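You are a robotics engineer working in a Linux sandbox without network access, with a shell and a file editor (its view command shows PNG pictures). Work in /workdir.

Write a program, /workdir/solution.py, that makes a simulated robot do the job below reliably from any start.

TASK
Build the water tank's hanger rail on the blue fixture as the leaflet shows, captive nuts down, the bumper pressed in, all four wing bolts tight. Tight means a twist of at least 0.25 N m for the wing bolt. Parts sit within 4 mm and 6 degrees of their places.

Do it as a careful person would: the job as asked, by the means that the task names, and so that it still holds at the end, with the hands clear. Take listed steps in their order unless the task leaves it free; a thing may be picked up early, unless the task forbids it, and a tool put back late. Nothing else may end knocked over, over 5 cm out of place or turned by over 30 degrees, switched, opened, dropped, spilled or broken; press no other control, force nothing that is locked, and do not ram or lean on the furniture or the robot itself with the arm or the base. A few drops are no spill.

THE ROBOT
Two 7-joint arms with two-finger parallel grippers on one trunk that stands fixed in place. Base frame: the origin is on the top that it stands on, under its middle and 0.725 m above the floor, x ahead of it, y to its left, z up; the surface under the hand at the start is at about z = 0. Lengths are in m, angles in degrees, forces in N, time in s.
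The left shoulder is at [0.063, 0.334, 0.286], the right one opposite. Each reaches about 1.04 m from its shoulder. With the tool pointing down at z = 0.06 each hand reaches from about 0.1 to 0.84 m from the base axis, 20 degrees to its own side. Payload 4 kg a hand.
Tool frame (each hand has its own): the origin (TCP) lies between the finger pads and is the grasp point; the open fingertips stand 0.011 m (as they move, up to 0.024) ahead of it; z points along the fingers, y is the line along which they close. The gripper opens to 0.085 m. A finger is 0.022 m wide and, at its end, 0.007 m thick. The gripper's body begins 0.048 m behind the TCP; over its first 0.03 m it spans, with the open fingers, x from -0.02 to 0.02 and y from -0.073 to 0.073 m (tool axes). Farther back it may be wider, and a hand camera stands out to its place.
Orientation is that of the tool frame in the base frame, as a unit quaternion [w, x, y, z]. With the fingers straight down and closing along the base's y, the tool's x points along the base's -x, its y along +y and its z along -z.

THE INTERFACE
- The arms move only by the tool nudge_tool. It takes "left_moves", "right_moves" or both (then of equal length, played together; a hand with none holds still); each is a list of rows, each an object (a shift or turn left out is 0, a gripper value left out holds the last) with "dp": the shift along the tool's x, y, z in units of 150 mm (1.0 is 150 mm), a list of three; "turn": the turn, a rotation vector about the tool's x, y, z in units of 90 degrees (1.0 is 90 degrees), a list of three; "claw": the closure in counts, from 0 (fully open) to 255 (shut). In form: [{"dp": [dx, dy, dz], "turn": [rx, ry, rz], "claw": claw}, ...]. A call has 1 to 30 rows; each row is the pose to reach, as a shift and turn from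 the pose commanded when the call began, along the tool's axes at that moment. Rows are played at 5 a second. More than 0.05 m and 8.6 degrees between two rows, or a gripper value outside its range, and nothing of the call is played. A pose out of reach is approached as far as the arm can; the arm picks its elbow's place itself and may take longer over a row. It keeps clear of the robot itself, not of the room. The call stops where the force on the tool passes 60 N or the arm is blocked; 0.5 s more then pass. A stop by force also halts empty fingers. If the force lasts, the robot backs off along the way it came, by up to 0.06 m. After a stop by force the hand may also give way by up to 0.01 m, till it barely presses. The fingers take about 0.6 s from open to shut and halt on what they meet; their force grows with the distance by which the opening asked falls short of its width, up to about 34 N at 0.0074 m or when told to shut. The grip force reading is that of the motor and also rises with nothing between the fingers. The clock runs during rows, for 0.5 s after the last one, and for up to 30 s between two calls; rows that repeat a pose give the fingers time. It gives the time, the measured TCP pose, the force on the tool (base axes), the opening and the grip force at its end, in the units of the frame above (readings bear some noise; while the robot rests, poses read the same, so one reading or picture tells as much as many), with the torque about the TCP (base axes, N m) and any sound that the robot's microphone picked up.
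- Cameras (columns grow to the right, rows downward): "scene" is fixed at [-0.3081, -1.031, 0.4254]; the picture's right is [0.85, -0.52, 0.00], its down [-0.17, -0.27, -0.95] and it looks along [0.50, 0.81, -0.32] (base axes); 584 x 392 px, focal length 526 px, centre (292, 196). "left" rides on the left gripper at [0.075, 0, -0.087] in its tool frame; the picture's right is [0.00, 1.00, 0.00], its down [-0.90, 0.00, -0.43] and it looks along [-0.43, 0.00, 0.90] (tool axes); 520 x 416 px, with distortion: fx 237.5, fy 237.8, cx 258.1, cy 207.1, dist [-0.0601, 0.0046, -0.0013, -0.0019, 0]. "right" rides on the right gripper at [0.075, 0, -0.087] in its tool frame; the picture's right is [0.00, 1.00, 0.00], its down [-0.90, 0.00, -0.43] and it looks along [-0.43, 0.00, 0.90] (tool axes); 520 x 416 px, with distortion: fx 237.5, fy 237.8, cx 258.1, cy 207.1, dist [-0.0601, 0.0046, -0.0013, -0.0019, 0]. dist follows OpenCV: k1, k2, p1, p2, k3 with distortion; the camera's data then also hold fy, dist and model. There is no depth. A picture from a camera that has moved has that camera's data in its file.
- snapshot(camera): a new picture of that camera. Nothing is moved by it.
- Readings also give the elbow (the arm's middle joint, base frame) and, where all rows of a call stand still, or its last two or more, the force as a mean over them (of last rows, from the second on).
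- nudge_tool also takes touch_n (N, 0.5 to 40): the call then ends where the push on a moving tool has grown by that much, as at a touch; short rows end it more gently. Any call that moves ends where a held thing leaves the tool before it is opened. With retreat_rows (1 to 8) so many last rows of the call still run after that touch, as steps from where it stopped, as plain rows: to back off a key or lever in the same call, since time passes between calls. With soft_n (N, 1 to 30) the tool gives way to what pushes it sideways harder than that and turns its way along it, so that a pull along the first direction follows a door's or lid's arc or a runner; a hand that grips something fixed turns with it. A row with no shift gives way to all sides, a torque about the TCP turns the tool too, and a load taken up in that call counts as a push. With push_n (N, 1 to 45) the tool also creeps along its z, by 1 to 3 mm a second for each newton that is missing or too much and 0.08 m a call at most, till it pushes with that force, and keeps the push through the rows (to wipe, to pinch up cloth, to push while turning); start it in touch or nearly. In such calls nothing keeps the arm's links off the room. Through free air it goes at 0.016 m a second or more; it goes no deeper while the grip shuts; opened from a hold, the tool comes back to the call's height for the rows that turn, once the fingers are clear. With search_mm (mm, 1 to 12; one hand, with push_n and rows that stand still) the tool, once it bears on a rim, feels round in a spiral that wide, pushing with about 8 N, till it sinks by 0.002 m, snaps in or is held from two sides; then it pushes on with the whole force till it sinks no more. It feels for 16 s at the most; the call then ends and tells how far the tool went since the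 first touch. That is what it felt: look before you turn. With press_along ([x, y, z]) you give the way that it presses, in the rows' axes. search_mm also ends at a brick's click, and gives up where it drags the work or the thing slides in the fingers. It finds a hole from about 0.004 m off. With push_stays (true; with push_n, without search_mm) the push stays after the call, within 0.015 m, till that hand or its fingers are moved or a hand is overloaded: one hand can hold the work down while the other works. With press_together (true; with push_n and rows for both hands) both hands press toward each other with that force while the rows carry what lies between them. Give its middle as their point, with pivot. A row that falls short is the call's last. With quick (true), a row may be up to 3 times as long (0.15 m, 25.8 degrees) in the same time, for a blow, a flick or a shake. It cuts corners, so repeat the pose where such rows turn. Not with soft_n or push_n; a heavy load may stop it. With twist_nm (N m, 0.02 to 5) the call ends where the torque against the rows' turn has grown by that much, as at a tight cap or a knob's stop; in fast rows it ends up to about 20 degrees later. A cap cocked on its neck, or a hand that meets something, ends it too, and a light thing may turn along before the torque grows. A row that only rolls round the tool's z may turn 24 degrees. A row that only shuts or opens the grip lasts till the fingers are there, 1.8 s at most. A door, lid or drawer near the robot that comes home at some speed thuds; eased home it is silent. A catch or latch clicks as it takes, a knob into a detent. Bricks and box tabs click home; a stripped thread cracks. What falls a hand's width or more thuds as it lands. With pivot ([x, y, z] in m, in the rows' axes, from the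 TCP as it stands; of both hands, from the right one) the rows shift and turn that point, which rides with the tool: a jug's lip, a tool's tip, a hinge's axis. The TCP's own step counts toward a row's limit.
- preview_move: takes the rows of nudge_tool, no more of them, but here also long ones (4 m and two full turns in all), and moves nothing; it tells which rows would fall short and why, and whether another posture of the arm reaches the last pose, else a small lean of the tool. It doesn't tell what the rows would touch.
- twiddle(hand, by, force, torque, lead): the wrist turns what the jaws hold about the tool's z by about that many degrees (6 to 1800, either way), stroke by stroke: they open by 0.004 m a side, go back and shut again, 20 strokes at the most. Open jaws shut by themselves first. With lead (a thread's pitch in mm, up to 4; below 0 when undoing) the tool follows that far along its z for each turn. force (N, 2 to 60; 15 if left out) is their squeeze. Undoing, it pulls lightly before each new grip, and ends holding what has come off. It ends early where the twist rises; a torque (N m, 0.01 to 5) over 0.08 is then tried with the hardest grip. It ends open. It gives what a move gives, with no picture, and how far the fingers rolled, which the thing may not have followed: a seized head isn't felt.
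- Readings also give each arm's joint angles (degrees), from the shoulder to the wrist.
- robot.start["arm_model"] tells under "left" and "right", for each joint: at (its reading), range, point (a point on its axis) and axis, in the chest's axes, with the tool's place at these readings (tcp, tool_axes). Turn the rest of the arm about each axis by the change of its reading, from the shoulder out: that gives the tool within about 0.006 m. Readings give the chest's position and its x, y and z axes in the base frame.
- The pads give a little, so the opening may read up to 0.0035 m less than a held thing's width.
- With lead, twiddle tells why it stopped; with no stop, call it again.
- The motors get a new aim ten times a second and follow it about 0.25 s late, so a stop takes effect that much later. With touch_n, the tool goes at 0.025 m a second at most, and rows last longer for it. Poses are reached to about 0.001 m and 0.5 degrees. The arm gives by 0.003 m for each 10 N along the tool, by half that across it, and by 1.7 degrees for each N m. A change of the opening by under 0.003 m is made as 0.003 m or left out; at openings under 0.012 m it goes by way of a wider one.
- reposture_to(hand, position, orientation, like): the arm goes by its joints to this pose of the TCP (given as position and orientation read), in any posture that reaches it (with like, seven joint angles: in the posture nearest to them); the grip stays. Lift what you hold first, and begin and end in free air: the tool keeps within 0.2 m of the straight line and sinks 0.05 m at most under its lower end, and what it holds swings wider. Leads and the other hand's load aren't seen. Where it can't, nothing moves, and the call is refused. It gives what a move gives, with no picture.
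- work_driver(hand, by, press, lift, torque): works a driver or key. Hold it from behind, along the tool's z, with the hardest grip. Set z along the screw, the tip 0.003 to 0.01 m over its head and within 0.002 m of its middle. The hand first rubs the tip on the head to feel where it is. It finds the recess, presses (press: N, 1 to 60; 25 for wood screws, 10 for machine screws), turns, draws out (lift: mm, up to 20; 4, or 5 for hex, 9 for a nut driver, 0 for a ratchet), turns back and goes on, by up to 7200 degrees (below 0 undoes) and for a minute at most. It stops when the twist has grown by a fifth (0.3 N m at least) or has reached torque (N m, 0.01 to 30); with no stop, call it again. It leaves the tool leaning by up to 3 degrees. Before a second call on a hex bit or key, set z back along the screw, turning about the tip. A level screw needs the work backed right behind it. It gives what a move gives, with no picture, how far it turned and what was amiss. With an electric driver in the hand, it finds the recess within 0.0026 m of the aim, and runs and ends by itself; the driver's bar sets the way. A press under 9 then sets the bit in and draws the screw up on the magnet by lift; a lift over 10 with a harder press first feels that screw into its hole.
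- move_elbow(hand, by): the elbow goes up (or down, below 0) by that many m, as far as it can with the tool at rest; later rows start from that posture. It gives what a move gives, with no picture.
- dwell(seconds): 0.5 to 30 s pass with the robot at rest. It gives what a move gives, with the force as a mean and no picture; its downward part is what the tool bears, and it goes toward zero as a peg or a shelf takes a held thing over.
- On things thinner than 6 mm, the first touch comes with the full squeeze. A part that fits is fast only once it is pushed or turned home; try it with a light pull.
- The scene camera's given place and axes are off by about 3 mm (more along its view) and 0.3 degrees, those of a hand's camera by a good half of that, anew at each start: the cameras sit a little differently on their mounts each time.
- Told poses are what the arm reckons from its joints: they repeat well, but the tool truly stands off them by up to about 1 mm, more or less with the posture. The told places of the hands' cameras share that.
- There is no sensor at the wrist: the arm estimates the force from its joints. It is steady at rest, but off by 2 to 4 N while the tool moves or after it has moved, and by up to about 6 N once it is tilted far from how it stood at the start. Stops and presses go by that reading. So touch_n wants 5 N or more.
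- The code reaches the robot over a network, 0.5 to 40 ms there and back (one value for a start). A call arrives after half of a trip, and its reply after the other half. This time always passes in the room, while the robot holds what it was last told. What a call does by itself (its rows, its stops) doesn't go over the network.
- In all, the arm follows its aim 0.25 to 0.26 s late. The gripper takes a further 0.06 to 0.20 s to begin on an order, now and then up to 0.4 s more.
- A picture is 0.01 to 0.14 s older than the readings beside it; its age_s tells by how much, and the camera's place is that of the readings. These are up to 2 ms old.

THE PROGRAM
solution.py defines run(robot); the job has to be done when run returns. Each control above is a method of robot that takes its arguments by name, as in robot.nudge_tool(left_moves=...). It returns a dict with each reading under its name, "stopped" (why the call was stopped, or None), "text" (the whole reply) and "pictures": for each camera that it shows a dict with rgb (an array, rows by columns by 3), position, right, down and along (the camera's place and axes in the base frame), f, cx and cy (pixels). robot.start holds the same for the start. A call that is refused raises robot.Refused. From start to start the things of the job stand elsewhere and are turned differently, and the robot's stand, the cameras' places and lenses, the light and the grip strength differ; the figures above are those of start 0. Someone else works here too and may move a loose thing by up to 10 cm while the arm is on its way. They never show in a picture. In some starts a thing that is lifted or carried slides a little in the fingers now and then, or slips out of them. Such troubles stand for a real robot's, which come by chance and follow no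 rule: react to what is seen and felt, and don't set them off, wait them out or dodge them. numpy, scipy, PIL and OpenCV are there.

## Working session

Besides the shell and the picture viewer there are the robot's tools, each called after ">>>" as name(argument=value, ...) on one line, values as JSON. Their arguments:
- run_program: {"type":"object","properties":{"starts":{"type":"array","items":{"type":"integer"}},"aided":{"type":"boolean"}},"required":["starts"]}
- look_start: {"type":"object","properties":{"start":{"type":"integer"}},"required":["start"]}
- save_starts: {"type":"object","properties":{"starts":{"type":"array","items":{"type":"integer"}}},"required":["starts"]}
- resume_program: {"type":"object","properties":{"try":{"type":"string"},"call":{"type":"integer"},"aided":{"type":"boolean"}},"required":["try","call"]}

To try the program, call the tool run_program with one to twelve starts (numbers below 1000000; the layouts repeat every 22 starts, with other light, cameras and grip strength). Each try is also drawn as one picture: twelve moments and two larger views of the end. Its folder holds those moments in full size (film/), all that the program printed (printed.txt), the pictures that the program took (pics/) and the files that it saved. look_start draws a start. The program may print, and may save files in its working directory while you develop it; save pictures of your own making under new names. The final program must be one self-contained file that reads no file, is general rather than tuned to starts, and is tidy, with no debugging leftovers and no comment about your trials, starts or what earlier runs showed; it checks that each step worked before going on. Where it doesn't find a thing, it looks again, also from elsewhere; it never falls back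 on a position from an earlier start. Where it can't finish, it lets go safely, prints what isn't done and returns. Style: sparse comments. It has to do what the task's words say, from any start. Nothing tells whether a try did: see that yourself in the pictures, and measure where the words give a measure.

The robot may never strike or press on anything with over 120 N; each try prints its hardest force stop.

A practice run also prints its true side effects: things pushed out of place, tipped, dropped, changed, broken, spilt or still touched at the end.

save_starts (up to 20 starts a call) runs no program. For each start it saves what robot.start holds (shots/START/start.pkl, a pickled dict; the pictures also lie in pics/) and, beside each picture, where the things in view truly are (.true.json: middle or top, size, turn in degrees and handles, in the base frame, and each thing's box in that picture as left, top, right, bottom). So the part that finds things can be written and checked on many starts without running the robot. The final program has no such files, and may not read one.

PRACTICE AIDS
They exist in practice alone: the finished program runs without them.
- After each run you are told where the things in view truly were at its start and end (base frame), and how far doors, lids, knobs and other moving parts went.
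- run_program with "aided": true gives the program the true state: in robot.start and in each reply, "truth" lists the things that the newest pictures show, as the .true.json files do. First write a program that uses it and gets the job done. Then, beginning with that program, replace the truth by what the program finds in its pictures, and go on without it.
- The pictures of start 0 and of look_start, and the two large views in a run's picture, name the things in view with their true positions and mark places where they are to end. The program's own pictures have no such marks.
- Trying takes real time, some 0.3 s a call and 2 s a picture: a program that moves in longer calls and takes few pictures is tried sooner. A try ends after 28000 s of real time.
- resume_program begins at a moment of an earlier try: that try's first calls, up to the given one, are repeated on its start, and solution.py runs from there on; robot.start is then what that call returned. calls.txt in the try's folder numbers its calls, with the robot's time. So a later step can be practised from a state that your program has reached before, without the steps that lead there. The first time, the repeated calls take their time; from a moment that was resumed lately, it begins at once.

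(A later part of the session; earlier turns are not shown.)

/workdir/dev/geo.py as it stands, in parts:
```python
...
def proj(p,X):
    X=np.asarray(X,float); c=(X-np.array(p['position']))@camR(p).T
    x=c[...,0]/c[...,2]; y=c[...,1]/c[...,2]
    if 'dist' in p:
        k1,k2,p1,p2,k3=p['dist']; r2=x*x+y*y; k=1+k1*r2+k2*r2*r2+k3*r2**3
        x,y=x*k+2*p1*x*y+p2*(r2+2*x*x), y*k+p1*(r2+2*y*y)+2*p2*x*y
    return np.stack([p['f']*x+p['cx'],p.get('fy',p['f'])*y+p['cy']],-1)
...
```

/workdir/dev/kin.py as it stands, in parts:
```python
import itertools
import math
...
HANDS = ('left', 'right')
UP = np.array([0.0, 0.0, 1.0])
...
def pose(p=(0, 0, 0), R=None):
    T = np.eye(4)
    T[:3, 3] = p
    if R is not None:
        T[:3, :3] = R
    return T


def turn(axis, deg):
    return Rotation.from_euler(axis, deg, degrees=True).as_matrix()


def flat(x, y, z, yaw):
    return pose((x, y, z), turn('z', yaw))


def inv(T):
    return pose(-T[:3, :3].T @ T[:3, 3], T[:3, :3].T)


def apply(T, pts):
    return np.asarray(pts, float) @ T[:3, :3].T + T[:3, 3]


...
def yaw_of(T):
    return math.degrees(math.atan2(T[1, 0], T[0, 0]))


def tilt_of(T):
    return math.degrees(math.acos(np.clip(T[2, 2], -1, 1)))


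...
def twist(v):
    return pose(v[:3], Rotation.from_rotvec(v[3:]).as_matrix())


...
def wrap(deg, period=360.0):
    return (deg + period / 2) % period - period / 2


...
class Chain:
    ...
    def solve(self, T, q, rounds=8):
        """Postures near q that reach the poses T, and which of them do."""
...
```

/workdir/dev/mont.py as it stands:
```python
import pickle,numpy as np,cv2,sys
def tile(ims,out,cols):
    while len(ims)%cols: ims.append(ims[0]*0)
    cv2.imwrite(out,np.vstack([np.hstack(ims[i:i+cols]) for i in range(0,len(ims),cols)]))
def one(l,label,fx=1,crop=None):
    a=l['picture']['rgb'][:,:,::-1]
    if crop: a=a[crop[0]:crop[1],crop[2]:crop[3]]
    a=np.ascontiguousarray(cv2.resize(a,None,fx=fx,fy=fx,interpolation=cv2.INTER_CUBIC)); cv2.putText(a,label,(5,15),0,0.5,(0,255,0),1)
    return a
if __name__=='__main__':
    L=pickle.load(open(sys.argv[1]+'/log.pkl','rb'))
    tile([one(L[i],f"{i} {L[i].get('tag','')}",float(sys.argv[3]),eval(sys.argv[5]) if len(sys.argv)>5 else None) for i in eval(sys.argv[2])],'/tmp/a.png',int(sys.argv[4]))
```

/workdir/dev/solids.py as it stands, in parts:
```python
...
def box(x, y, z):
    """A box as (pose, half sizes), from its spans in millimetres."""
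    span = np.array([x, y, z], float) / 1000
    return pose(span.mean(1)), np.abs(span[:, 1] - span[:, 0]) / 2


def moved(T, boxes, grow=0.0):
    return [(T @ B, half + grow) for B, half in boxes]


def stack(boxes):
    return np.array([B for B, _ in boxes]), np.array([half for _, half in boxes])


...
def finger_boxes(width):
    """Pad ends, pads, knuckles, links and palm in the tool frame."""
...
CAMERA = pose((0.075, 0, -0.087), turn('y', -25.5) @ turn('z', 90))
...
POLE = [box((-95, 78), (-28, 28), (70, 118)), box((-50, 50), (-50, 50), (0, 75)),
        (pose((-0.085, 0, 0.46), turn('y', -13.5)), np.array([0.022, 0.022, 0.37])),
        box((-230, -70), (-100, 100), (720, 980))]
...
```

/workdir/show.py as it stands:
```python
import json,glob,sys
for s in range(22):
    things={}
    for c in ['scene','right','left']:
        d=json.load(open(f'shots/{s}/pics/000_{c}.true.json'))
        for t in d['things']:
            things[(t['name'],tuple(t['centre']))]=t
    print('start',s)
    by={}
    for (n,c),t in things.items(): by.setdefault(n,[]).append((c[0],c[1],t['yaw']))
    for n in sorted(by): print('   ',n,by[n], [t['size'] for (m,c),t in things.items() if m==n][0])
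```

View /tmp/a.png

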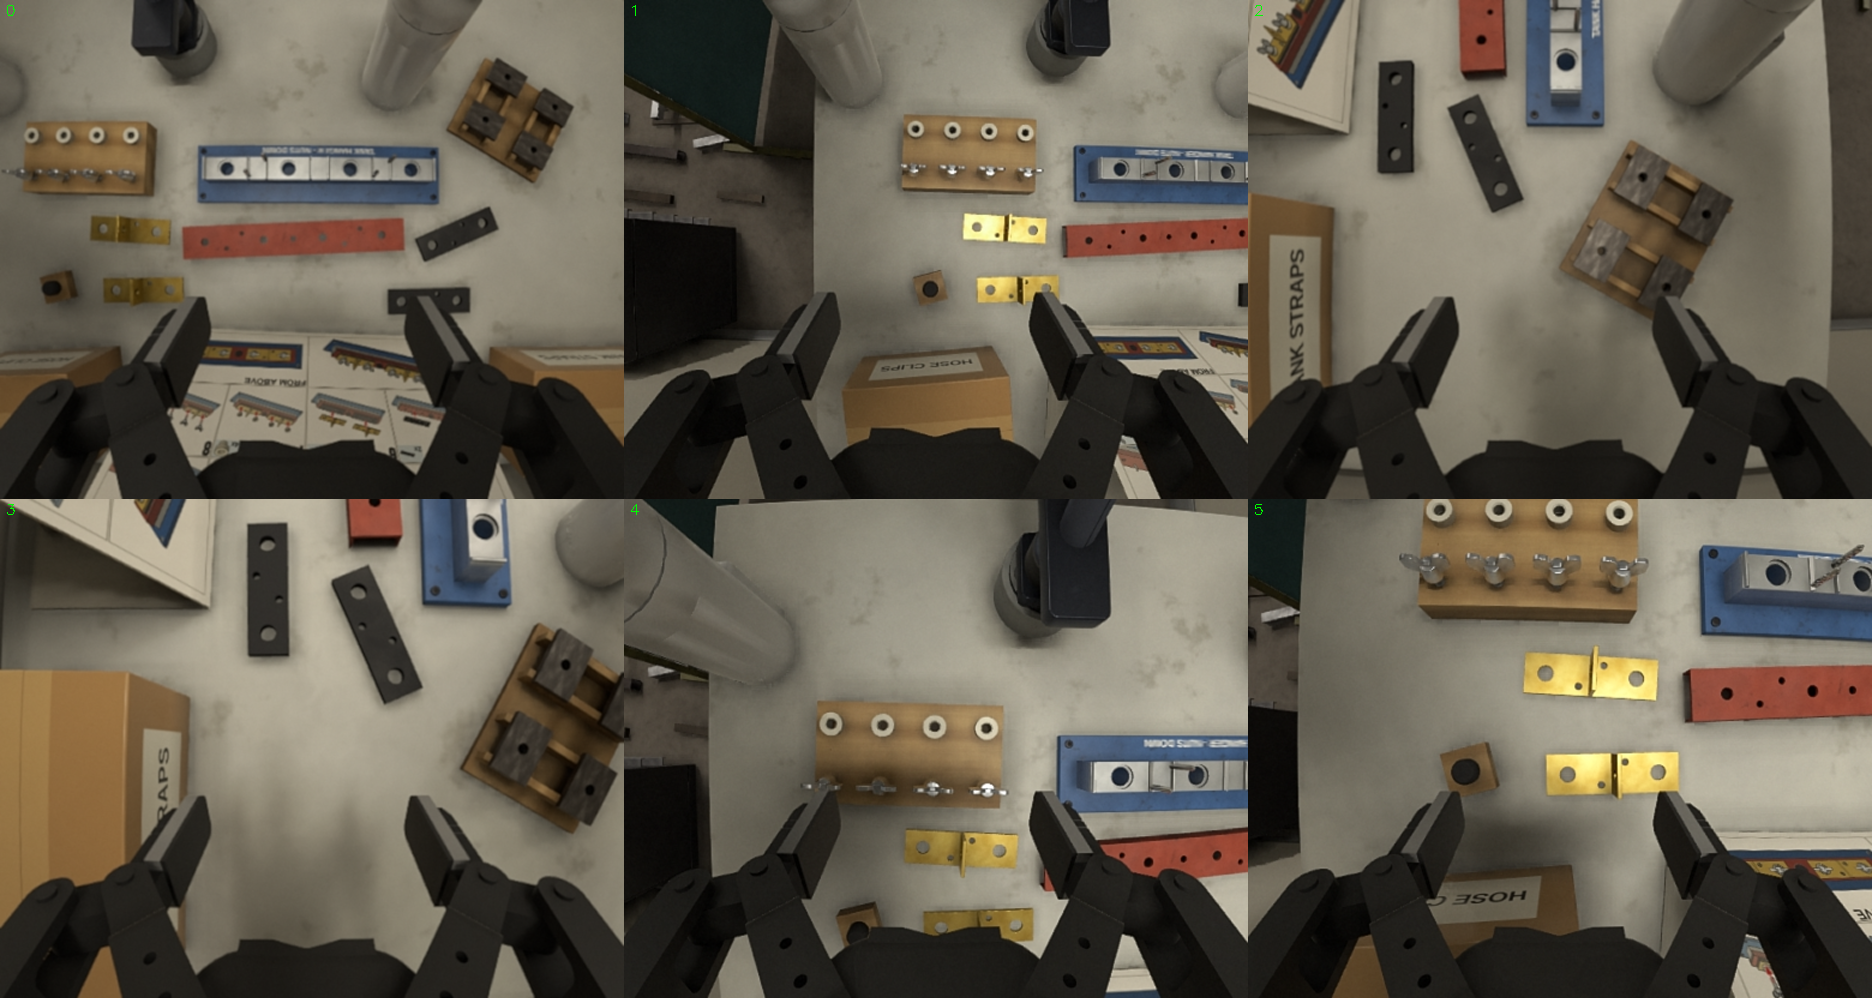

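View /workdir/start0/pics/000_scene.png

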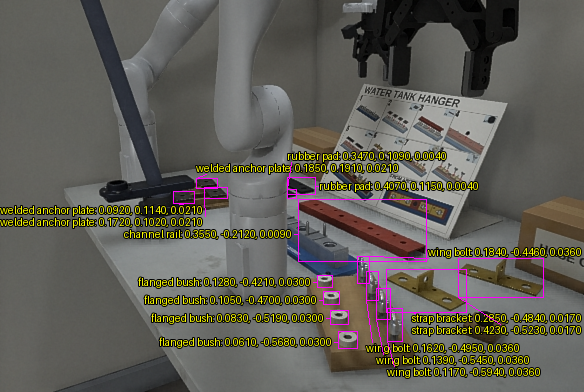

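```bash
cd /workdir; python3 - <<'E'
import pickle,cv2,numpy as np,sys
sys.path.insert(0,'dev')
from mont import tile
L=pickle.load(open('runs/007_start1/log.pkl','rb'))
ims=[]
for i in [11,13,17,19,23,25,29,31]:
    a=L[i][2]['rgb'][90:330,140:380,::-1]
    a=np.ascontiguousarray(cv2.resize(a,None,fx=2,fy=2,interpolation=cv2.INTER_CUBIC)); cv2.putText(a,f'{i} {L[i][0]}',(5,15),0,0.5,(0,255,0),1)
    ims.append(a)
tile(ims,'/tmp/a.png',4)
print([(i,l[0]) for i,l in enumerate(L)])
L=pickle.load(open('runs/005_start1/log.pkl','rb'))
print([(i,l[0]) for i,l in enumerate(L)])
E
python3 show.py | sed -n 1,27p | cut -c1-200
```

```text
[(0, 'fix'), (1, 'fix'), (2, 'fix'), (3, 'fix'), (4, 'fix'), (5, 'fix'), (6, 'fix'), (7, 'fix'), (8, 'fix'), (9, 'rail'), (10, 'away'), (11, 'bush pre'), (12, 'bush at'), (13, 'bush held'), (14, 'bush side'), (15, 'bush side'), (16, 'bush side'), (17, 'bolt pre'), (18, 'bolt at'), (19, 'bolt held'), (20, 'bolt side'), (21, 'bolt side'), (22, 'bolt side'), (23, 'plate pre'), (24, 'plate at'), (25, 'plate held'), (26, 'plate side'), (27, 'plate side'), (28, 'plate side'), (29, 'bumper pre'), (30, 'bumper at'), (31, 'bumper held'), (32, 'bumper side'), (33, 'bumper side'), (34, 'bumper side')]
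[(0, 'tray_hi'), (1, 'tray'), (2, 'tray'), (3, 'pad'), (4, 'pad'), (5, 'away'), (6, 'all'), (7, 'fix'), (8, 'fix'), (9, 'fix'), (10, 'fix'), (11, 'fix'), (12, 'fix'), (13, 'rail'), (14, 'rail'), (15, 'brk'), (16, 'bump'), (17, 'board')]
start 0
    channel rail [(0.355, -0.212, -86.0)] [0.34, 0.05, 0.018]
    flanged bush [(0.128, -0.421, -114.0), (0.105, -0.47, -114.0), (0.083, -0.519, -114.0), (0.061, -0.568, -114.0)] [0.024, 0.024, 0.019]
    rubber pad [(0.347, 0.109, -91.0), (0.407, 0.115, -91.0)] [0.132, 0.04, 0.008]
    strap bracket [(0.285, -0.484, -83.0), (0.423, -0.523, -71.0)] [0.132, 0.04, 0.034]
    welded anchor plate [(0.092, 0.114, -99.0), (0.185, 0.191, -99.0), (0.172, 0.102, -99.0)] [0.058, 0.04, 0.018]
    wing bolt [(0.184, -0.446, -114.0), (0.162, -0.495, -114.0), (0.139, -0.545, -114.0), (0.117, -0.594, -114.0)] [0.039, 0.019, 0.06]
start 1
    channel rail [(0.355, 0.246, -88.0)] [0.34, 0.05, 0.018]
    flanged bush [(0.178, -0.042, -108.0), (0.161, -0.094, -108.0), (0.144, -0.145, -108.0), (0.127, -0.196, -108.0)] [0.024, 0.024, 0.019]
    rubber pad [(0.321, 0.529, -102.0), (0.42, 0.565, -85.0)] [0.132, 0.04, 0.008]
    strap bracket [(0.328, -0.036, -97.0), (0.427, -0.111, -108.0)] [0.132, 0.04, 0.034]
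    welded anchor plate [(0.157, 0.634, -116.0), (0.118, 0.553, -116.0), (0.229, 0.598, -116.0)] [0.058, 0.04, 0.018]
    wing bolt [(0.236, -0.062, -108.0), (0.22, -0.113, -108.0), (0.203, -0.164, -108.0), (0.186, -0.216, -108.0)] [0.039, 0.019, 0.06]
start 2
    channel rail [(0.311, 0.176, -87.0)] [0.34, 0.05, 0.018]
    flanged bush [(0.159, -0.066, -92.0), (0.157, -0.12, -92.0), (0.156, -0.174, -92.0), (0.154, -0.227, -92.0)] [0.024, 0.024, 0.019]
    rubber pad [(0.302, 0.437, -67.0), (0.409, 0.392, -89.0)] [0.132, 0.04, 0.008]
    strap bracket [(0.298, -0.088, -93.0), (0.394, -0.066, -89.0)] [0.132, 0.04, 0.034]
    welded anchor plate [(0.102, 0.588, -119.0), (0.058, 0.509, -119.0), (0.172, 0.549, -119.0), (0.128, 0.47, -119.0)] [0.058, 0.04, 0.018]
    wing bolt [(0.221, -0.067, -92.0), (0.219, -0.121, -92.0), (0.218, -0.175, -92.0)] [0.039, 0.019, 0.06]
start 3
    channel rail [(0.336, -0.203, -93.0)] [0.34, 0.05, 0.018]
    flanged bush [(0.113, -0.436, -106.0), (0.099, -0.488, -106.0), (0.084, -0.54, -106.0), (0.07, -0.592, -106.0)] [0.024, 0.024, 0.019]
    rubber pad [(0.32, 0.104, -100.0), (0.43, 0.139, -108.0)] [0.132, 0.04, 0.008]
    strap bracket [(0.302, -0.463, -66.0), (0.421, -0.477, -85.0)] [0.132, 0.04, 0.034]
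    welded anchor plate [(0.112, 0.197, -88.0), (0.115, 0.107, -88.0), (0.192, 0.199, -88.0), (0.195, 0.109, -88.0)] [0.058, 0.04, 0.018]
```

View /tmp/a.png

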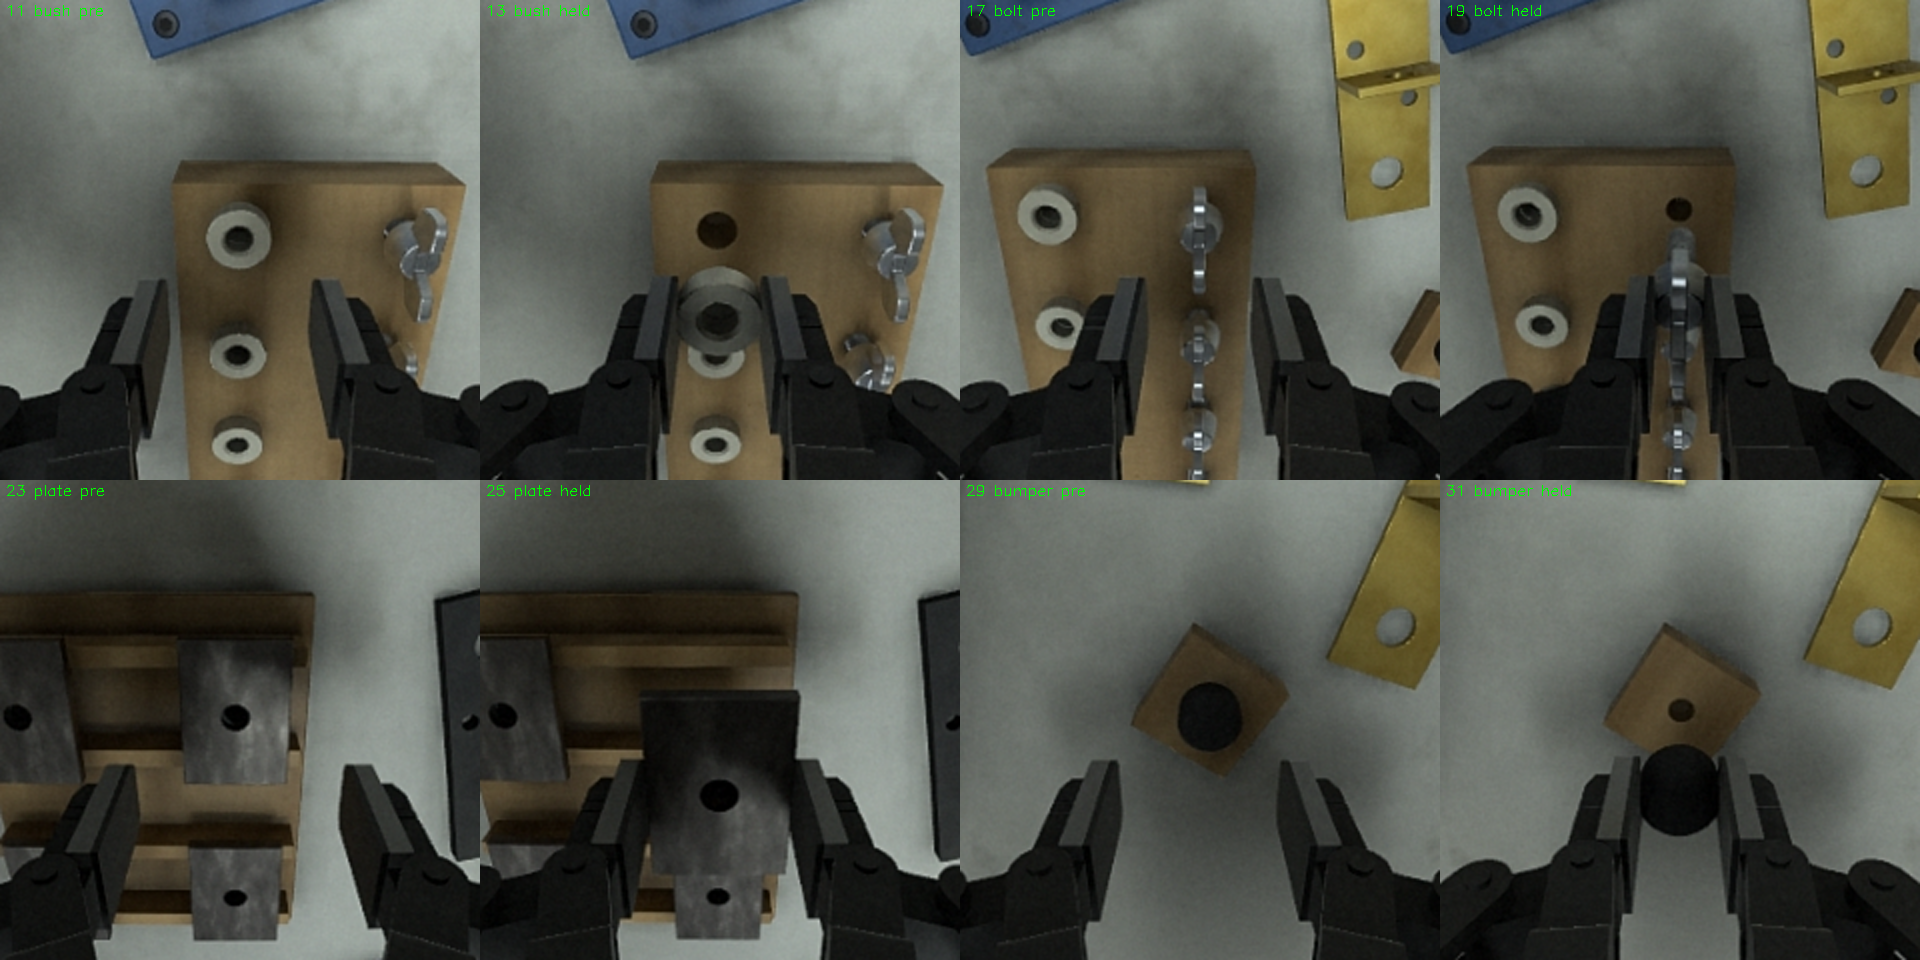

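```bash
cd /workdir; python3 - <<'E'
import pickle,cv2,numpy as np,sys
sys.path.insert(0,'dev')
from mont import tile
from geo import *
L=pickle.load(open('runs/007_start1/log.pkl','rb'))
ims=[]
for i in [20,21,22,14,26,32]:
    a=L[i][2]['rgb'][:,:,::-1]
    T=L[i][4]['right'][0] if i!=26 else L[i][4]['left'][0]
    uv=proj(L[i][2],T[:3,3]+[0,0,-0.025]).astype(int)
    print(i,L[i][1],uv,np.linalg.norm(L[i][2]['position']-T[:3,3]))
    a=cv2.getRectSubPix(np.ascontiguousarray(a),(80,80),(float(uv[0]),float(uv[1])))
    a=np.ascontiguousarray(cv2.resize(a,None,fx=6,fy=6,interpolation=cv2.INTER_CUBIC)); cv2.putText(a,f'{i} {L[i][0]}',(5,15),0,0.5,(0,255,0),1)
    ims.append(a)
tile(ims,'/tmp/a.png',3)
E
```

```text
20 right [276 291] 0.11539016422555262
21 right [276 291] 0.11543643272381555
22 right [276 291] 0.1153551039182922
14 right [276 292] 0.1155460514253949
26 right [ 88 111] 0.30722744018072345
32 right [276 291] 0.11553570876573184
```

View /tmp/a.png

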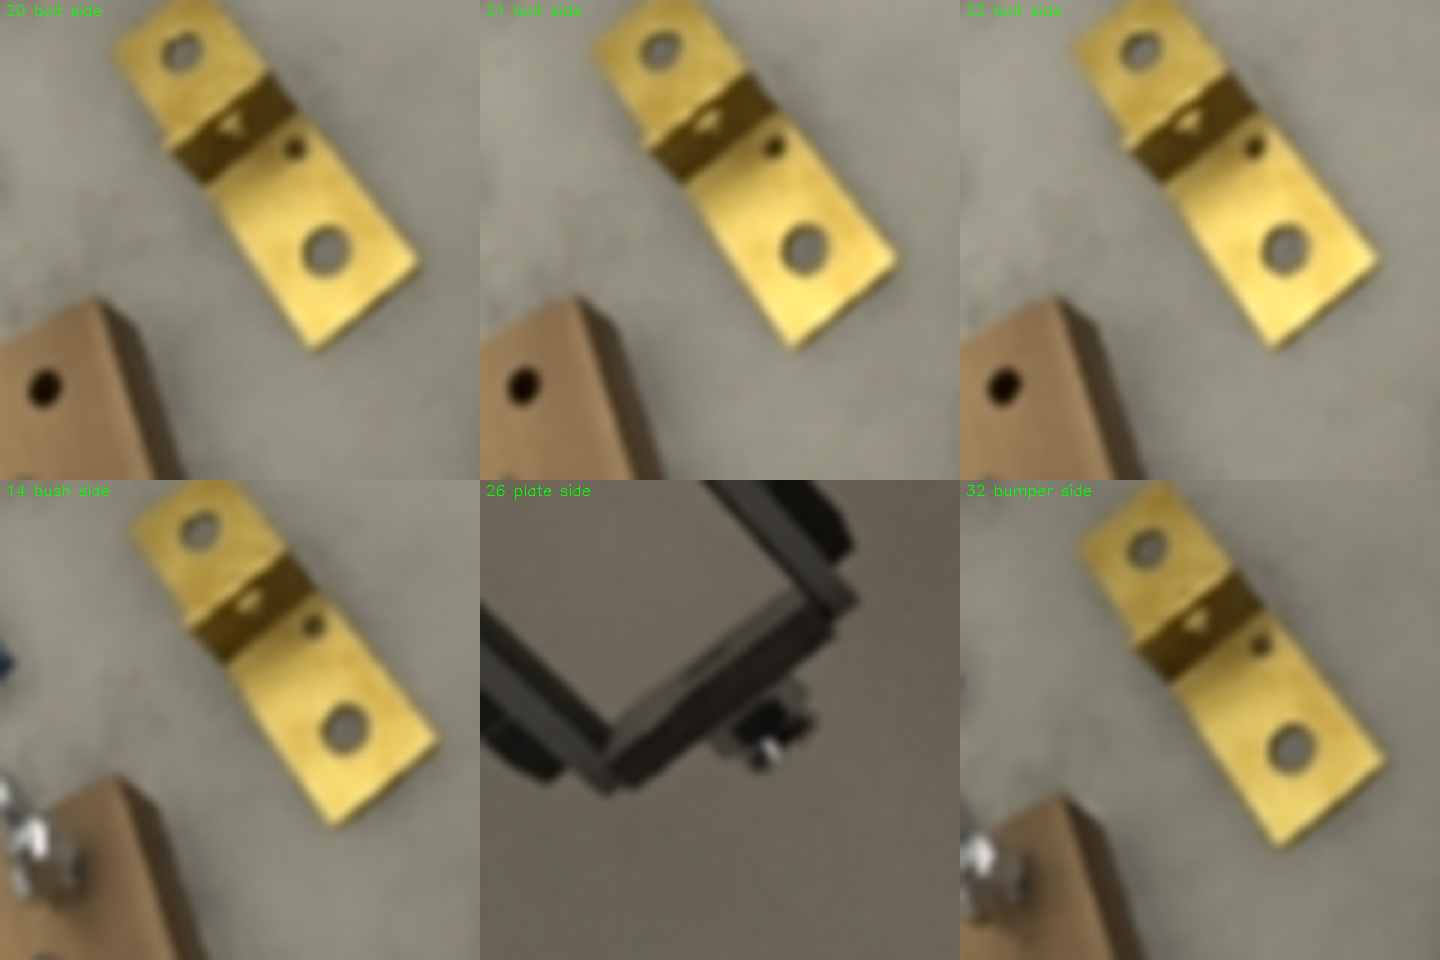

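```bash
cd /workdir; cat > dev/shapes.py <<'E'


# ---------------------------------------------------------------- shapes
# An edge sample is four rows: its place, the normals of the two faces that meet
# there, and a flag for rims, which count also where they are no outline.

def samples(places, first, second, rim=False):
    places = np.array(places, float) / 1000
    return np.stack(np.broadcast_arrays(places, first, second, np.full(3, float(rim))), 1)


def prism(outline, z0, z1, step=3.0, rim=False):
    """Edges of an upright prism whose outline (mm) runs counter-clockwise."""
    points = np.array(outline, float)
    sides = np.roll(points, -1, 0) - points
    lengths = np.linalg.norm(sides, axis=1)
    normals = np.c_[sides[:, 1], -sides[:, 0], 0 * lengths] / lengths[:, None]
    heights = np.arange(z0 + step / 2, z1, step)
    out = []
    for k, (p, side, length) in enumerate(zip(points, sides, lengths)):
        n = max(1, round(length / step))
        xy = p + (np.arange(n)[:, None] + 0.5) / n * side
        out += [samples(np.c_[xy, np.full(n, z1)], UP, normals[k], rim),
                samples(np.c_[xy, np.full(n, z0)], -UP, normals[k]),
                samples(np.c_[np.tile(p, (len(heights), 1)), heights], normals[k - 1], normals[k])]
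    return np.concatenate(out)


def slab(x, y, z0, z1, step=3.0, rim=False):
    return prism([(x, y), (-x, y), (-x, -y), (x, -y)], z0, z1, step, rim)


def circle(r, n, x=0.0, y=0.0):
    a = np.arange(n) * 2 * np.pi / n
    return np.c_[x + r * np.cos(a), y + r * np.sin(a)]


def hole(x, y, r, z0, z1):
    """A hole that is seen through; one with no depth stands for a dark hole's rim."""
    edges = prism(circle(r, int(8 + 2 * r), x, y)[::-1], z0, z1, 100, z0 == z1)
    return edges[edges[:, 1, 2] > 0] if z0 == z1 else edges


def lathe(profile, n=32):
    """Edges of a turned solid; its profile (r, z in mm) runs from the bottom to the top."""
    profile = np.array(profile, float)
    along = np.diff(profile, axis=0)
    faces = np.vstack([(0, -1), along[:, ::-1] * (1, -1) / np.linalg.norm(along, axis=1)[:, None], (0, 1)])

    def spun(rz, shift=0.0):
        a = (np.arange(n) + shift) * 2 * np.pi / n
        return np.c_[rz[0] * np.cos(a), rz[0] * np.sin(a), np.full(n, rz[1])]

    out = []
    for k, point in enumerate(profile):
        cap, side = sorted(faces[k:k + 2], key=lambda f: -abs(f[1]))
        out.append(samples(spun(point), spun(cap), spun(side)))
    for point, side, face in zip(profile, along, faces[1:]):
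        count = round(np.linalg.norm(side) / 2)
        out += [samples(spun(point + (k + 0.5) / count * side), spun(face, -0.5), spun(face, 0.5))
                for k in range(count)]
    return np.concatenate(out)


def placed(T, edges):
    out = edges.copy()
    out[:, :3] = edges[:, :3] @ T[:3, :3].T
    out[:, 0] += T[:3, 3]
    return out


def ramp(value, low, high):
    return np.clip((value - low) / (high - low), 0, 1)


def tint(rgb, hue, spread, least):
    """How well colours agree with a hue (degrees) of at least some strength."""
    u, v = rgb[..., 0] - rgb[..., 1], rgb[..., 1] - rgb[..., 2]
    off = np.abs(wrap(np.degrees(np.arctan2(v, u)) - hue))
    return ramp(off, 1.4 * spread, 0.7 * spread) * ramp(chroma(rgb), 0.6 * least, 1.2 * least)


def chroma(rgb):
    return (rgb.max(-1) - rgb.min(-1)) / (rgb.mean(-1) + 0.08)


COLOURS = {
    'blue': lambda rgb: tint(rgb, -117, 30, 0.25),
    'red': lambda rgb: tint(rgb, 6, 16, 0.3),
    'brass': lambda rgb: tint(rgb, 76, 13, 0.3),
    'wood': lambda rgb: tint(rgb, 50, 14, 0.25),
    'black': lambda rgb: ramp(rgb.max(-1), 0.52, 0.36) * ramp(chroma(rgb), 0.45, 0.3),
    'grey': lambda rgb: ramp(chroma(rgb), 0.36, 0.2),
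    'ivory': lambda rgb: ramp(chroma(rgb), 0.36, 0.2) * ramp(rgb.mean(-1), 0.35, 0.55),
}


class Kind:
    """A kind of thing. Its frame lies in the face that it is seated on, x along its length."""

    def __init__(self, name, colour, edges, boxes, face, holes=(), rest=0.0, period=180):
        self.name, self.colour, self.edges, self.boxes = name, COLOURS[colour], np.concatenate(edges), boxes
        self.face, self.holes, self.rest, self.period = face, holes, rest / 1000, period


NESTS = (-135, -45, 45, 135)
PINS = ((-102, -11), (-78, 11), (78, -11), (102, 11))
STRIP_HOLES = ((-45, 0, 7.7), (45, 0, 7.7), (-12, -11, 3.7), (12, 11, 3.7))
RAIL_HOLES = [(x, 0, 6) for x in NESTS] + [(x, y, 3.5) for x, y in PINS] + [(0, 0, 4.2)]
WING = [(6, 4), (12, 7), (17, 12), (19.5, 18), (18.5, 23), (14.5, 25), (10.5, 23.5), (7, 18.5), (4.5, 14)]
WING_EDGES = placed(pose(R=turn('x', 90)), prism(WING, -2.2, 2.2, 2))

FIXTURE = Kind('fixture', 'blue',
               [slab(190, 45, 0, 6, 5)] + [hole(x, 0, 10.25, 36, 36) for x in NESTS],
               [box((-190, 190), (-45, 45), (0, 6)), box((-172, 172), (-17, 17), (0, 36))]
               + [box((x - 3, x + 3), (y - 3, y + 3), (0, 65)) for x, y in PINS], (190, 45, 6))
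RACK = Kind('rack', 'wood', [slab(83, 69, 0, 5)],
            [box((-83, 83), (-69, 69), (0, 6))]
            + [box((x - 3.5, x + 3.5), (-66, 66), (0, 25)) for x in (-65, -25, 25, 65)], (83, 69, 10))
BOARD = Kind('board', 'wood', [slab(99, 54, 0, 30)], [box((-99, 99), (-54, 54), (0, 30))], (99, 54, 30))
BLOCK = Kind('block', 'wood', [slab(22.5, 22.5, 0, 16)], [box((-23, 23), (-23, 23), (0, 16))],
             (22.5, 22.5, 16), [(0, 0, 13)], period=90)
PLATE = Kind('anchor plate', 'grey', [slab(29, 20, 0, 5, 2), hole(0, 0, 5, 5, 5)],
             [box((-29, 29), (-20, 20), (0, 5)), box((-9, 9), (-9, 9), (-12.5, 0))], (29, 20, 5), rest=25)
RAIL = Kind('rail', 'red', [slab(170, 25, -15, 3, 4)] + [hole(*h, 3, 3) for h in RAIL_HOLES],
            [box((-170, 170), (-25, 25), (-15, 3))], (170, 25, 3), rest=15)
BUMPER = Kind('bumper', 'black', [lathe([(12, 0), (12, 11), (11, 13.8), (8.5, 15)])],
              [box((-12, 12), (-12, 12), (0, 15)), box((-4, 4), (-4, 4), (-5, 0))], (12, None, 10),
              rest=16, period=0)
PAD = Kind('pad', 'black', [slab(66, 20, 0, 8)] + [hole(*h, 0, 8) for h in STRIP_HOLES[:2]],
           [box((-66, 66), (-20, 20), (0, 8))], (66, 20, 8), STRIP_HOLES[:2])
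BRACKET = Kind('bracket', 'brass', [slab(66, 20, 0, 4)] + [hole(*h, 0, 4) for h in STRIP_HOLES],
               [box((-66, 66), (-20, 20), (0, 4)), box((-2, 2), (-20, 20), (4, 34))], (66, 20, 4), STRIP_HOLES[:2])
BUSH = Kind('bush', 'ivory', [prism(circle(12, 32), 0, 9, 2, True), hole(0, 0, 5.5, 9, 9)],
            [box((-12, 12), (-12, 12), (0, 9)), box((-7.5, 7.5), (-7.5, 7.5), (-10, 0))], (12, None, 9),
            [(0, 0, 5.5)], rest=30, period=0)
BOLT = Kind('wing bolt', 'grey',
            [lathe([(4, -35), (4, -1)]), lathe([(9.5, 0), (6, 13)]), WING_EDGES,
             placed(flat(0, 0, 0, 180), WING_EDGES)],
            [box((-19.5, 19.5), (-2.5, 2.5), (4, 25)), box((-9.5, 9.5), (-9.5, 9.5), (0, 13)),
             box((-4, 4), (-4, 4), (-35, 0))], (19.5, 3, 20), rest=41)
E
cat > dev/vision.py <<'E'


# ---------------------------------------------------------------- pictures

BOX_WIRE = np.array([np.roll((t, a, b), k) for t in np.linspace(-1, 1, 9)
                     for a in (-1, 1) for b in (-1, 1) for k in range(3)])


class View:
    """A hand camera's picture, with where it was taken from and what the robot hides in it."""

    def __init__(self, picture, arm):
        rgb = picture['rgb'].astype(np.float32)
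        if arm.white is None:
            upper = rgb[:len(rgb) // 2].reshape(-1, 3)
            arm.white = np.median(upper[upper.mean(1) >= np.median(upper.mean(1))], 0)
        self.rgb = rgb / arm.white
        self.soft = cv2.GaussianBlur(self.rgb, (0, 0), 0.6)
        u, _, vt = np.linalg.svd(np.array([picture[k] for k in ('right', 'down', 'along')], float).T)
        self.told = pose(picture['position'], u @ vt)
        self.arm, self.tool = arm, arm.tool
        self.focal = np.array([picture['f'], picture.get('fy', picture['f'])])
        self.centre = np.array([picture['cx'], picture['cy']])
        self.lens = picture.get('dist', np.zeros(5))
        self.clear = np.zeros(rgb.shape[:2], np.float32)
        self.clear[3:-3, 3:-3] = 1
        self.cover(moved(self.tool, finger_boxes(arm.width), 0.001) + moved(np.eye(4), POLE, 0.004))

    @property
    def camera(self):
        return self.told @ self.arm.mount

    def pixels(self, points):
        """Where points in the camera's frame show."""
        xy = np.clip(points[..., :2] / np.maximum(points[..., 2:], 0.005), -2, 2)
        x, y = xy[..., 0], xy[..., 1]
        k1, k2, p1, p2, k3 = self.lens
        r2 = x * x + y * y
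        k = 1 + r2 * (k1 + r2 * (k2 + r2 * k3))
        bent = np.stack([x * k + 2 * p1 * x * y + p2 * (r2 + 2 * x * x),
                         y * k + 2 * p2 * x * y + p1 * (r2 + 2 * y * y)], -1)
        return bent * self.focal + self.centre

    def project(self, points):
        return self.pixels(apply(inv(self.camera), points))

    def cover(self, boxes):
        for B, half in boxes:
            wire = apply(inv(self.camera) @ B, BOX_WIRE * half)
            wire = wire[wire[:, 2] > 0.01]
            if len(wire) > 2:
                cv2.fillConvexPoly(self.clear, cv2.convexHull(np.round(self.pixels(wire)).astype(np.int32)), 0)

    def without(self, boxes):
        view = copy.copy(self)
        view.clear = self.clear.copy()
        view.cover(boxes)
        return view

    @staticmethod
    def pick(image, uv, way=cv2.INTER_LINEAR):
        grid = uv.reshape(-1, uv.shape[-2], 2).astype(np.float32)
        if not grid.size:
            return np.zeros(uv.shape[:-1] + image.shape[2:])
        return cv2.remap(image, grid, None, way).reshape(uv.shape[:-1] + image.shape[2:])

    def outline(self, kind, C):
        """The edges of a thing at C (camera frame) that show: places, pixels and outward directions."""
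        edges = placed(C, kind.edges)
        first, second = (np.einsum('na,na->n', edges[:, k], edges[:, 0]) < 0 for k in (1, 2))
        shown = np.where(edges[:, 3, 0] > 0, first, first != second) & (edges[:, 0, 2] > 0.03)
        edges, places = edges[shown], kind.edges[shown, 0]
        uv = self.pixels(edges[:, 0])
        along = self.pixels(edges[:, 0] + 0.001 * np.cross(edges[:, 1], edges[:, 2])) - uv
        out = along[:, ::-1] * (1, -1) / (np.linalg.norm(along, axis=1)[:, None] + 1e-9)
        out *= np.sign(((self.pixels(edges[:, 0] + 0.001 * edges[:, 2]) - uv) * out).sum(1))[:, None]
        free = self.pick(self.clear, uv[:, None] + out[:, None] * np.array([[-2], [0], [2]])).min(1, initial=1) > 0.99
        return places[free], uv[free], out[free]

    def match(self, kind, C, reach):
        """For each edge that shows, the nearest strong step in the picture and how much it counts."""
        places, uv, out = self.outline(kind, C)
        offsets = np.arange(-reach - 1, reach + 1.01, 0.5)
        profile = self.pick(self.soft, uv[:, None] + out[:, None] * offsets[:, None], cv2.INTER_CUBIC)
        step = np.linalg.norm(profile[:, 2:] - profile[:, :-2], axis=2)
        peak = (step[:, 1:-1] >= step[:, :-2]) & (step[:, 1:-1] > step[:, 2:])
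        best = (np.sqrt(step[:, 1:-1]) * peak * np.exp(-0.5 * (offsets[2:-2] / reach) ** 2)).argmax(1)
        rows = np.arange(len(best))
        a, b, c = (step[rows, best + k] for k in range(3))
        off = offsets[best + 2] + np.clip(0.25 * (a - c) / np.minimum(a - 2 * b + c, -1e-6), -0.5, 0.5)
        contrast = b / (profile[rows, best + 2].mean(1) + 0.15)
        return places, uv + out * off[:, None], out, peak[rows, best] * ramp(contrast, 0.04, 0.2)

    def plan(self, z, low, high, size):
        """The picture laid flat at height z: colours, where they are seen, and the grid's places."""
        x, y = np.meshgrid(np.arange(low[0], high[0], size), np.arange(low[1], high[1], size))
        places = np.stack([x, y, np.full_like(x, z)], -1)
        uv = self.project(places)
        return self.pick(self.rgb, uv), self.pick(self.clear, uv), places


def fit_edges(kind, views, relate, count, reaches):
    """Fit `count` unknowns, each about 0 +- 1; relate(x) gives the thing in each camera's frame.

    Returns them, the share of the shown edges that were met, and how many edges show.
    """
    x = np.zeros(count + 1)
    for reach in reaches:
        found = [view.match(kind, C, reach) for view, C in zip(views, relate(x[:-1]))]
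        trust = np.concatenate([f[3] for f in found])
        if len(trust) < 8:
            return x[:-1], 0.0, len(trust)

        def misses(x):
            return np.concatenate([((view.pixels(apply(C, places)) - uv) * out).sum(1) + 0.3 * x[-1]
                                   for view, C, (places, uv, out, _) in zip(views, relate(x[:-1]), found)])

        miss = misses(x)
        J = np.stack([(misses(x + 0.01 * e) - miss) / 0.01 for e in np.eye(len(x))], 1)
        step = np.zeros(len(x))
        for _ in range(4):
            weight = trust / (1 + ((miss + J @ step) / (0.3 * reach)) ** 2)
            step = -np.linalg.solve(J.T @ (J * weight[:, None]) + np.eye(len(x)), J.T @ (weight * miss) + x)
        x = x + step
    met = np.minimum(1, 2 * trust) * (np.abs(misses(x)) < 0.9)
    return x[:-1], float(met.mean()), len(trust)


def fit(kind, T, views, spread, reaches=(4, 3, 2, 1.5, 1.5)):
    """Move a thing onto its edges; `spread` is how far it may be off (x, y, z in mm, then degrees)."""
    scale = np.array(spread) * np.repeat([0.001, np.pi / 180], 3)
    backs = [inv(view.camera) @ T for view in views]

    def relate(x):
        D = twist(x * scale)
        return [back @ D for back in backs]

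    x, met, shown = fit_edges(kind, views, relate, 6, reaches)
    return T @ twist(x * scale), met, shown


@functools.lru_cache(None)
def stencils(kind, size, yaw):
    """Masks of a thing's top face and of what lies just round it, seen from above."""
    hx, hy, _ = kind.face
    n = int((math.hypot(hx, hy or 0) + 10) / (1000 * size)) + 1
    grid = np.stack(np.meshgrid(*[np.arange(-n, n + 1) * 1000 * size] * 2), -1) @ turn('z', yaw)[:2, :2]
    x, y = grid[..., 0], grid[..., 1]
    depth = hx - np.hypot(x, y) if hy is None else np.minimum(hx - np.abs(x), hy - np.abs(y))
    for cx, cy, r in kind.holes:
        depth = np.minimum(depth, np.hypot(x - cx, y - cy) - r)
    inside = ramp(depth, 0, 2) * (1 - 0.85 * ramp(depth, 10, 14))
    around = ramp(depth, 0, -2) * ramp(depth, -10, -7)
    return (inside / inside.sum()).astype(np.float32), (around / around.sum()).astype(np.float32)


def spot(kind, view, z, low, high, count, yaws=None):
    """The likeliest places of a thing that lies level at height z, as (score, pose)."""
    hx, hy, top = kind.face
    size = float(np.clip(hx / 20000, 0.001, 0.003))
    edge = math.hypot(hx, hy or 0) / 1000 + 0.012
    rgb, seen, places = view.plan(z + top / 1000, np.array(low) - edge, np.array(high) + edge, size)
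    both = np.dstack([kind.colour(rgb) * seen, seen]).astype(np.float32)
    if yaws is None:
        yaws = np.arange(0, kind.period, min(6, 360 / hx)) if kind.period else [0]
    best, best_yaw = np.zeros(seen.shape), np.zeros(seen.shape)
    for yaw in yaws:
        inside, around = (cv2.filter2D(both, -1, mask, borderType=cv2.BORDER_CONSTANT)
                          for mask in stencils(kind, size, round(yaw)))
        score = inside[..., 0] / np.maximum(inside[..., 1], 0.75) - around[..., 0] / np.maximum(around[..., 1], 0.1)
        score *= ramp(around[..., 1], 0.4, 0.7)
        best_yaw[score > best] = round(yaw)
        best = np.maximum(best, score)
    best[((places[..., :2] < low) | (places[..., :2] > high)).any(-1)] = 0
    out = []
    while len(out) < count and best.max() > 0.2:
        at = np.unravel_index(best.argmax(), best.shape)
        out.append((float(best[at]), flat(*places[at][:2], z, best_yaw[at])))
        local = np.abs(apply(inv(out[-1][1]), places)[..., :2]) * 1000
        best[(local < 1.5 * np.array([hx, hy or hx])).all(-1)] = 0
    return out
E
sed -i 's/^import itertools/import copy\nimport functools\nimport itertools/' dev/kin.py
cat > dev/tv.py <<'E'
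"""offline harness for the vision code"""
import pickle, json, sys, time
src=''.join(open(f'/workdir/dev/{n}.py').read() for n in ('kin','solids','shapes','vision'))
exec(src)
class FakeArm:
    def __init__(s,name): s.name=name; s.white=None; s.mount=np.eye(4); s.load=[]
def load(run):
    L=pickle.load(open(f'/workdir/runs/{run}/log.pkl','rb'))
    arms={h:FakeArm(h) for h in HANDS}; out=[]
    for l in L:
        if isinstance(l,tuple):
            p=l[2]; cam=l[1]
            if cam=='scene': out.append(None); continue
            a=arms[cam]
            if len(l)>4: a.tool,_,a.width=l[4][cam]
            else:
                u,_,vt=np.linalg.svd(np.array([p[k] for k in ('right','down','along')],float).T)
                a.tool=pose(p['position'],u@vt)@inv(CAMERA); a.width=0.085
        else:
            a=arms[l['cam']]; a.tool=l['tool']; a.width=l['width']; p=l['picture']
        out.append(View(p,a))
    return out
def truth(s):
    th={}
    for c in ['scene','right','left']:
        for t in json.load(open(f'/workdir/shots/{s}/pics/000_{c}.true.json'))['things']: th[(t['name'],tuple(t['centre']))]=t
    return list(th.values())
def draw(view,items,fx=2,crop=None,gain=170,label='',mask=True):
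    a=np.clip(view.rgb[:,:,::-1]*gain,0,255)
    if mask: a=a+(1-view.clear[...,None])*np.array([40,0,0])
    a=np.ascontiguousarray(cv2.resize(np.clip(a,0,255).astype(np.uint8),None,fx=fx,fy=fx,interpolation=cv2.INTER_CUBIC))
    for kind,T in items:
        _,uv,out=view.outline(kind,inv(view.camera)@T)
        for u in (uv+0.5)*fx-0.5: cv2.circle(a,(int(round(u[0]*16)),int(round(u[1]*16))),12,(0,255,0),-1,cv2.LINE_AA,4)
    if crop is not None:
        c,w,h=crop
        a=cv2.getRectSubPix(a,(int(w*fx),int(h*fx)),(float(c[0]*fx),float(c[1]*fx)))
    cv2.putText(a,label,(5,15),0,0.5,(0,255,255),1)
    return a
def tile(ims,cols,out='/tmp/a.png'):
    ims=list(ims)
    while len(ims)%cols: ims.append(ims[0]*0)
    cv2.imwrite(out,np.vstack([np.hstack(ims[i:i+cols]) for i in range(0,len(ims),cols)]))
def fmt(T): return '(%.1f %.1f %.1f | %.1f t%.1f)'%(*(T[:3,3]*1000),wrap(yaw_of(T)+90,180)-90,tilt_of(T))
E
cat > /tmp/t1.py <<'E'
exec(open('/workdir/dev/tv.py').read())
ims=[]
for run in sys.argv[1:]:
    V=load(run)
    for v in V[:2]:
        items=[]
        for kind,n in ((FIXTURE,1),(RAIL,1),(PAD,3),(BRACKET,3),(BOARD,2),(RACK,2),(BLOCK,2)):
            t0=time.time()
            c=spot(kind,v,kind.rest,(-0.05,-0.75),(0.48,0.75),n)
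            t1=time.time()
            s=''
            for sc,T in c:
                T2,met,shown=fit(kind,T,[v],(5,5,0,0,0,5))
                s+=' %.2f/%.2f/%d%s'%(sc,met,shown,fmt(T2))
                if sc>0.4: items.append((kind,T2))
            print(run,v.arm.name,kind.name,'%.1fs'%(t1-t0),s)
        ims.append(draw(v,items,1.8))
tile(ims,2)
E
python3 /tmp/t1.py 009_start2 009_start9
```

```text
009_start2 left fixture 3.6s  0.67/1.00/302(212.6 212.6 0.0 | -90.0 t0.0)
009_start2 left rail 2.9s  0.94/0.99/350(313.7 173.6 15.0 | -87.4 t0.0)
009_start2 left pad 0.7s  0.92/1.00/166(304.6 434.1 0.0 | -66.6 t0.0) 0.54/0.51/166(65.4 553.9 0.0 | -119.3 t0.0) 0.44/0.44/166(137.6 512.7 0.0 | -119.2 t0.0)
009_start2 left bracket 0.7s  0.96/0.92/192(300.9 -90.0 0.0 | -93.1 t0.0) 0.91/0.84/152(397.0 -68.7 0.0 | -88.7 t0.0) 0.30/0.35/178(349.7 -46.0 0.0 | -2.5 t0.0)
009_start2 left board 1.2s  0.63/0.64/224(189.6 -134.9 0.0 | -91.6 t0.0) 0.56/0.33/224(154.8 520.9 0.0 | -119.1 t0.0)
009_start2 left rack 1.0s  0.65/0.64/206(117.0 525.7 0.0 | -119.3 t0.0) 0.50/0.49/206(176.1 -132.2 0.0 | -91.6 t0.0)
009_start2 left block 1.9s  0.62/0.97/70(393.9 -208.9 0.0 | -165.6 t0.0) 0.60/0.66/70(138.1 578.4 0.0 | -117.1 t0.0)
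009_start2 right fixture 3.3s  0.75/1.00/226(210.0 213.9 0.0 | -90.0 t0.0)
009_start2 right rail 2.7s  0.94/0.99/322(310.7 173.9 15.0 | -87.5 t0.0)
009_start2 right pad 0.7s  0.56/0.34/132(176.1 -663.3 0.0 | -88.6 t0.0) 0.44/0.35/166(251.6 -411.6 0.0 | -0.0 t0.0) 0.43/0.38/166(40.2 -438.2 0.0 | -6.5 t0.0)
009_start2 right bracket 0.7s  0.88/0.94/144(393.3 -65.7 0.0 | -88.9 t0.0) 0.43/0.51/192(299.1 -61.7 0.0 | -93.2 t0.0) 0.38/0.52/154(84.2 -677.7 0.0 | -118.3 t0.0)
009_start2 right board 1.1s  0.71/0.96/224(186.9 -147.1 0.0 | -91.6 t0.0)
009_start2 right rack 1.0s  0.47/0.44/206(171.7 -165.6 0.0 | -91.6 t0.0)
009_start2 right block 1.9s  0.88/0.90/70(389.4 -205.6 0.0 | -165.8 t0.0) 0.57/0.47/70(146.3 -224.3 0.0 | -1.6 t0.0)
009_start9 left fixture 3.3s  0.62/0.88/302(206.5 214.5 0.0 | -89.6 t0.0)
009_start9 left rail 2.6s  0.97/0.97/350(303.3 191.4 15.0 | -87.2 t0.0)
009_start9 left pad 0.7s  0.89/0.97/166(412.5 520.0 0.0 | -110.9 t0.0) 0.89/0.97/166(289.9 574.2 0.0 | -69.5 t0.0) 0.47/0.60/166(20.9 586.4 0.0 | -123.3 t0.0)
009_start9 left bracket 0.7s  0.88/0.91/192(308.2 -100.7 0.0 | -70.2 t0.0) 0.78/0.90/180(416.3 -109.9 0.0 | -78.7 t0.0) 0.23/0.34/192(249.3 -70.9 0.0 | -162.8 t0.0)
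009_start9 left board 1.1s  0.53/0.35/224(112.2 545.8 0.0 | -123.0 t0.0) 0.46/0.22/224(174.5 -123.4 0.0 | -79.4 t0.0)
009_start9 left rack 1.0s  0.57/0.66/206(75.5 551.4 0.0 | -123.3 t0.0) 0.51/0.54/206(157.4 -121.4 0.0 | -79.3 t0.0)
009_start9 left block 1.8s  0.60/0.96/70(341.3 -252.6 0.0 | -100.9 t0.0) 0.52/0.79/70(99.0 610.2 0.0 | -123.5 t0.0)
009_start9 right fixture 3.2s  0.74/1.00/224(209.3 213.5 0.0 | -90.0 t0.0)
009_start9 right rail 2.7s  0.94/1.00/301(305.0 189.1 15.0 | -87.6 t0.0)
009_start9 right pad 0.7s  0.43/0.46/110(252.6 -671.7 0.0 | -95.8 t0.0) 0.42/0.33/166(49.0 -440.5 0.0 | -6.2 t0.0) 0.41/0.40/166(58.7 -413.1 0.0 | -145.0 t0.0)
009_start9 right bracket 0.7s  0.87/0.98/180(415.9 -110.8 0.0 | -79.1 t0.0) 0.78/0.99/192(308.0 -101.0 0.0 | -70.4 t0.0) 0.35/0.45/161(88.8 -674.5 0.0 | -118.5 t0.0)
009_start9 right board 1.1s  0.67/0.95/224(165.1 -137.1 0.0 | -79.8 t0.0)
009_start9 right rack 0.9s  0.48/0.48/206(154.0 -156.4 0.0 | -79.8 t0.0)
009_start9 right block 1.8s  0.91/0.97/70(340.5 -251.9 0.0 | -101.3 t0.0) 0.58/0.47/70(140.6 -220.3 0.0 | -170.1 t0.0)
```

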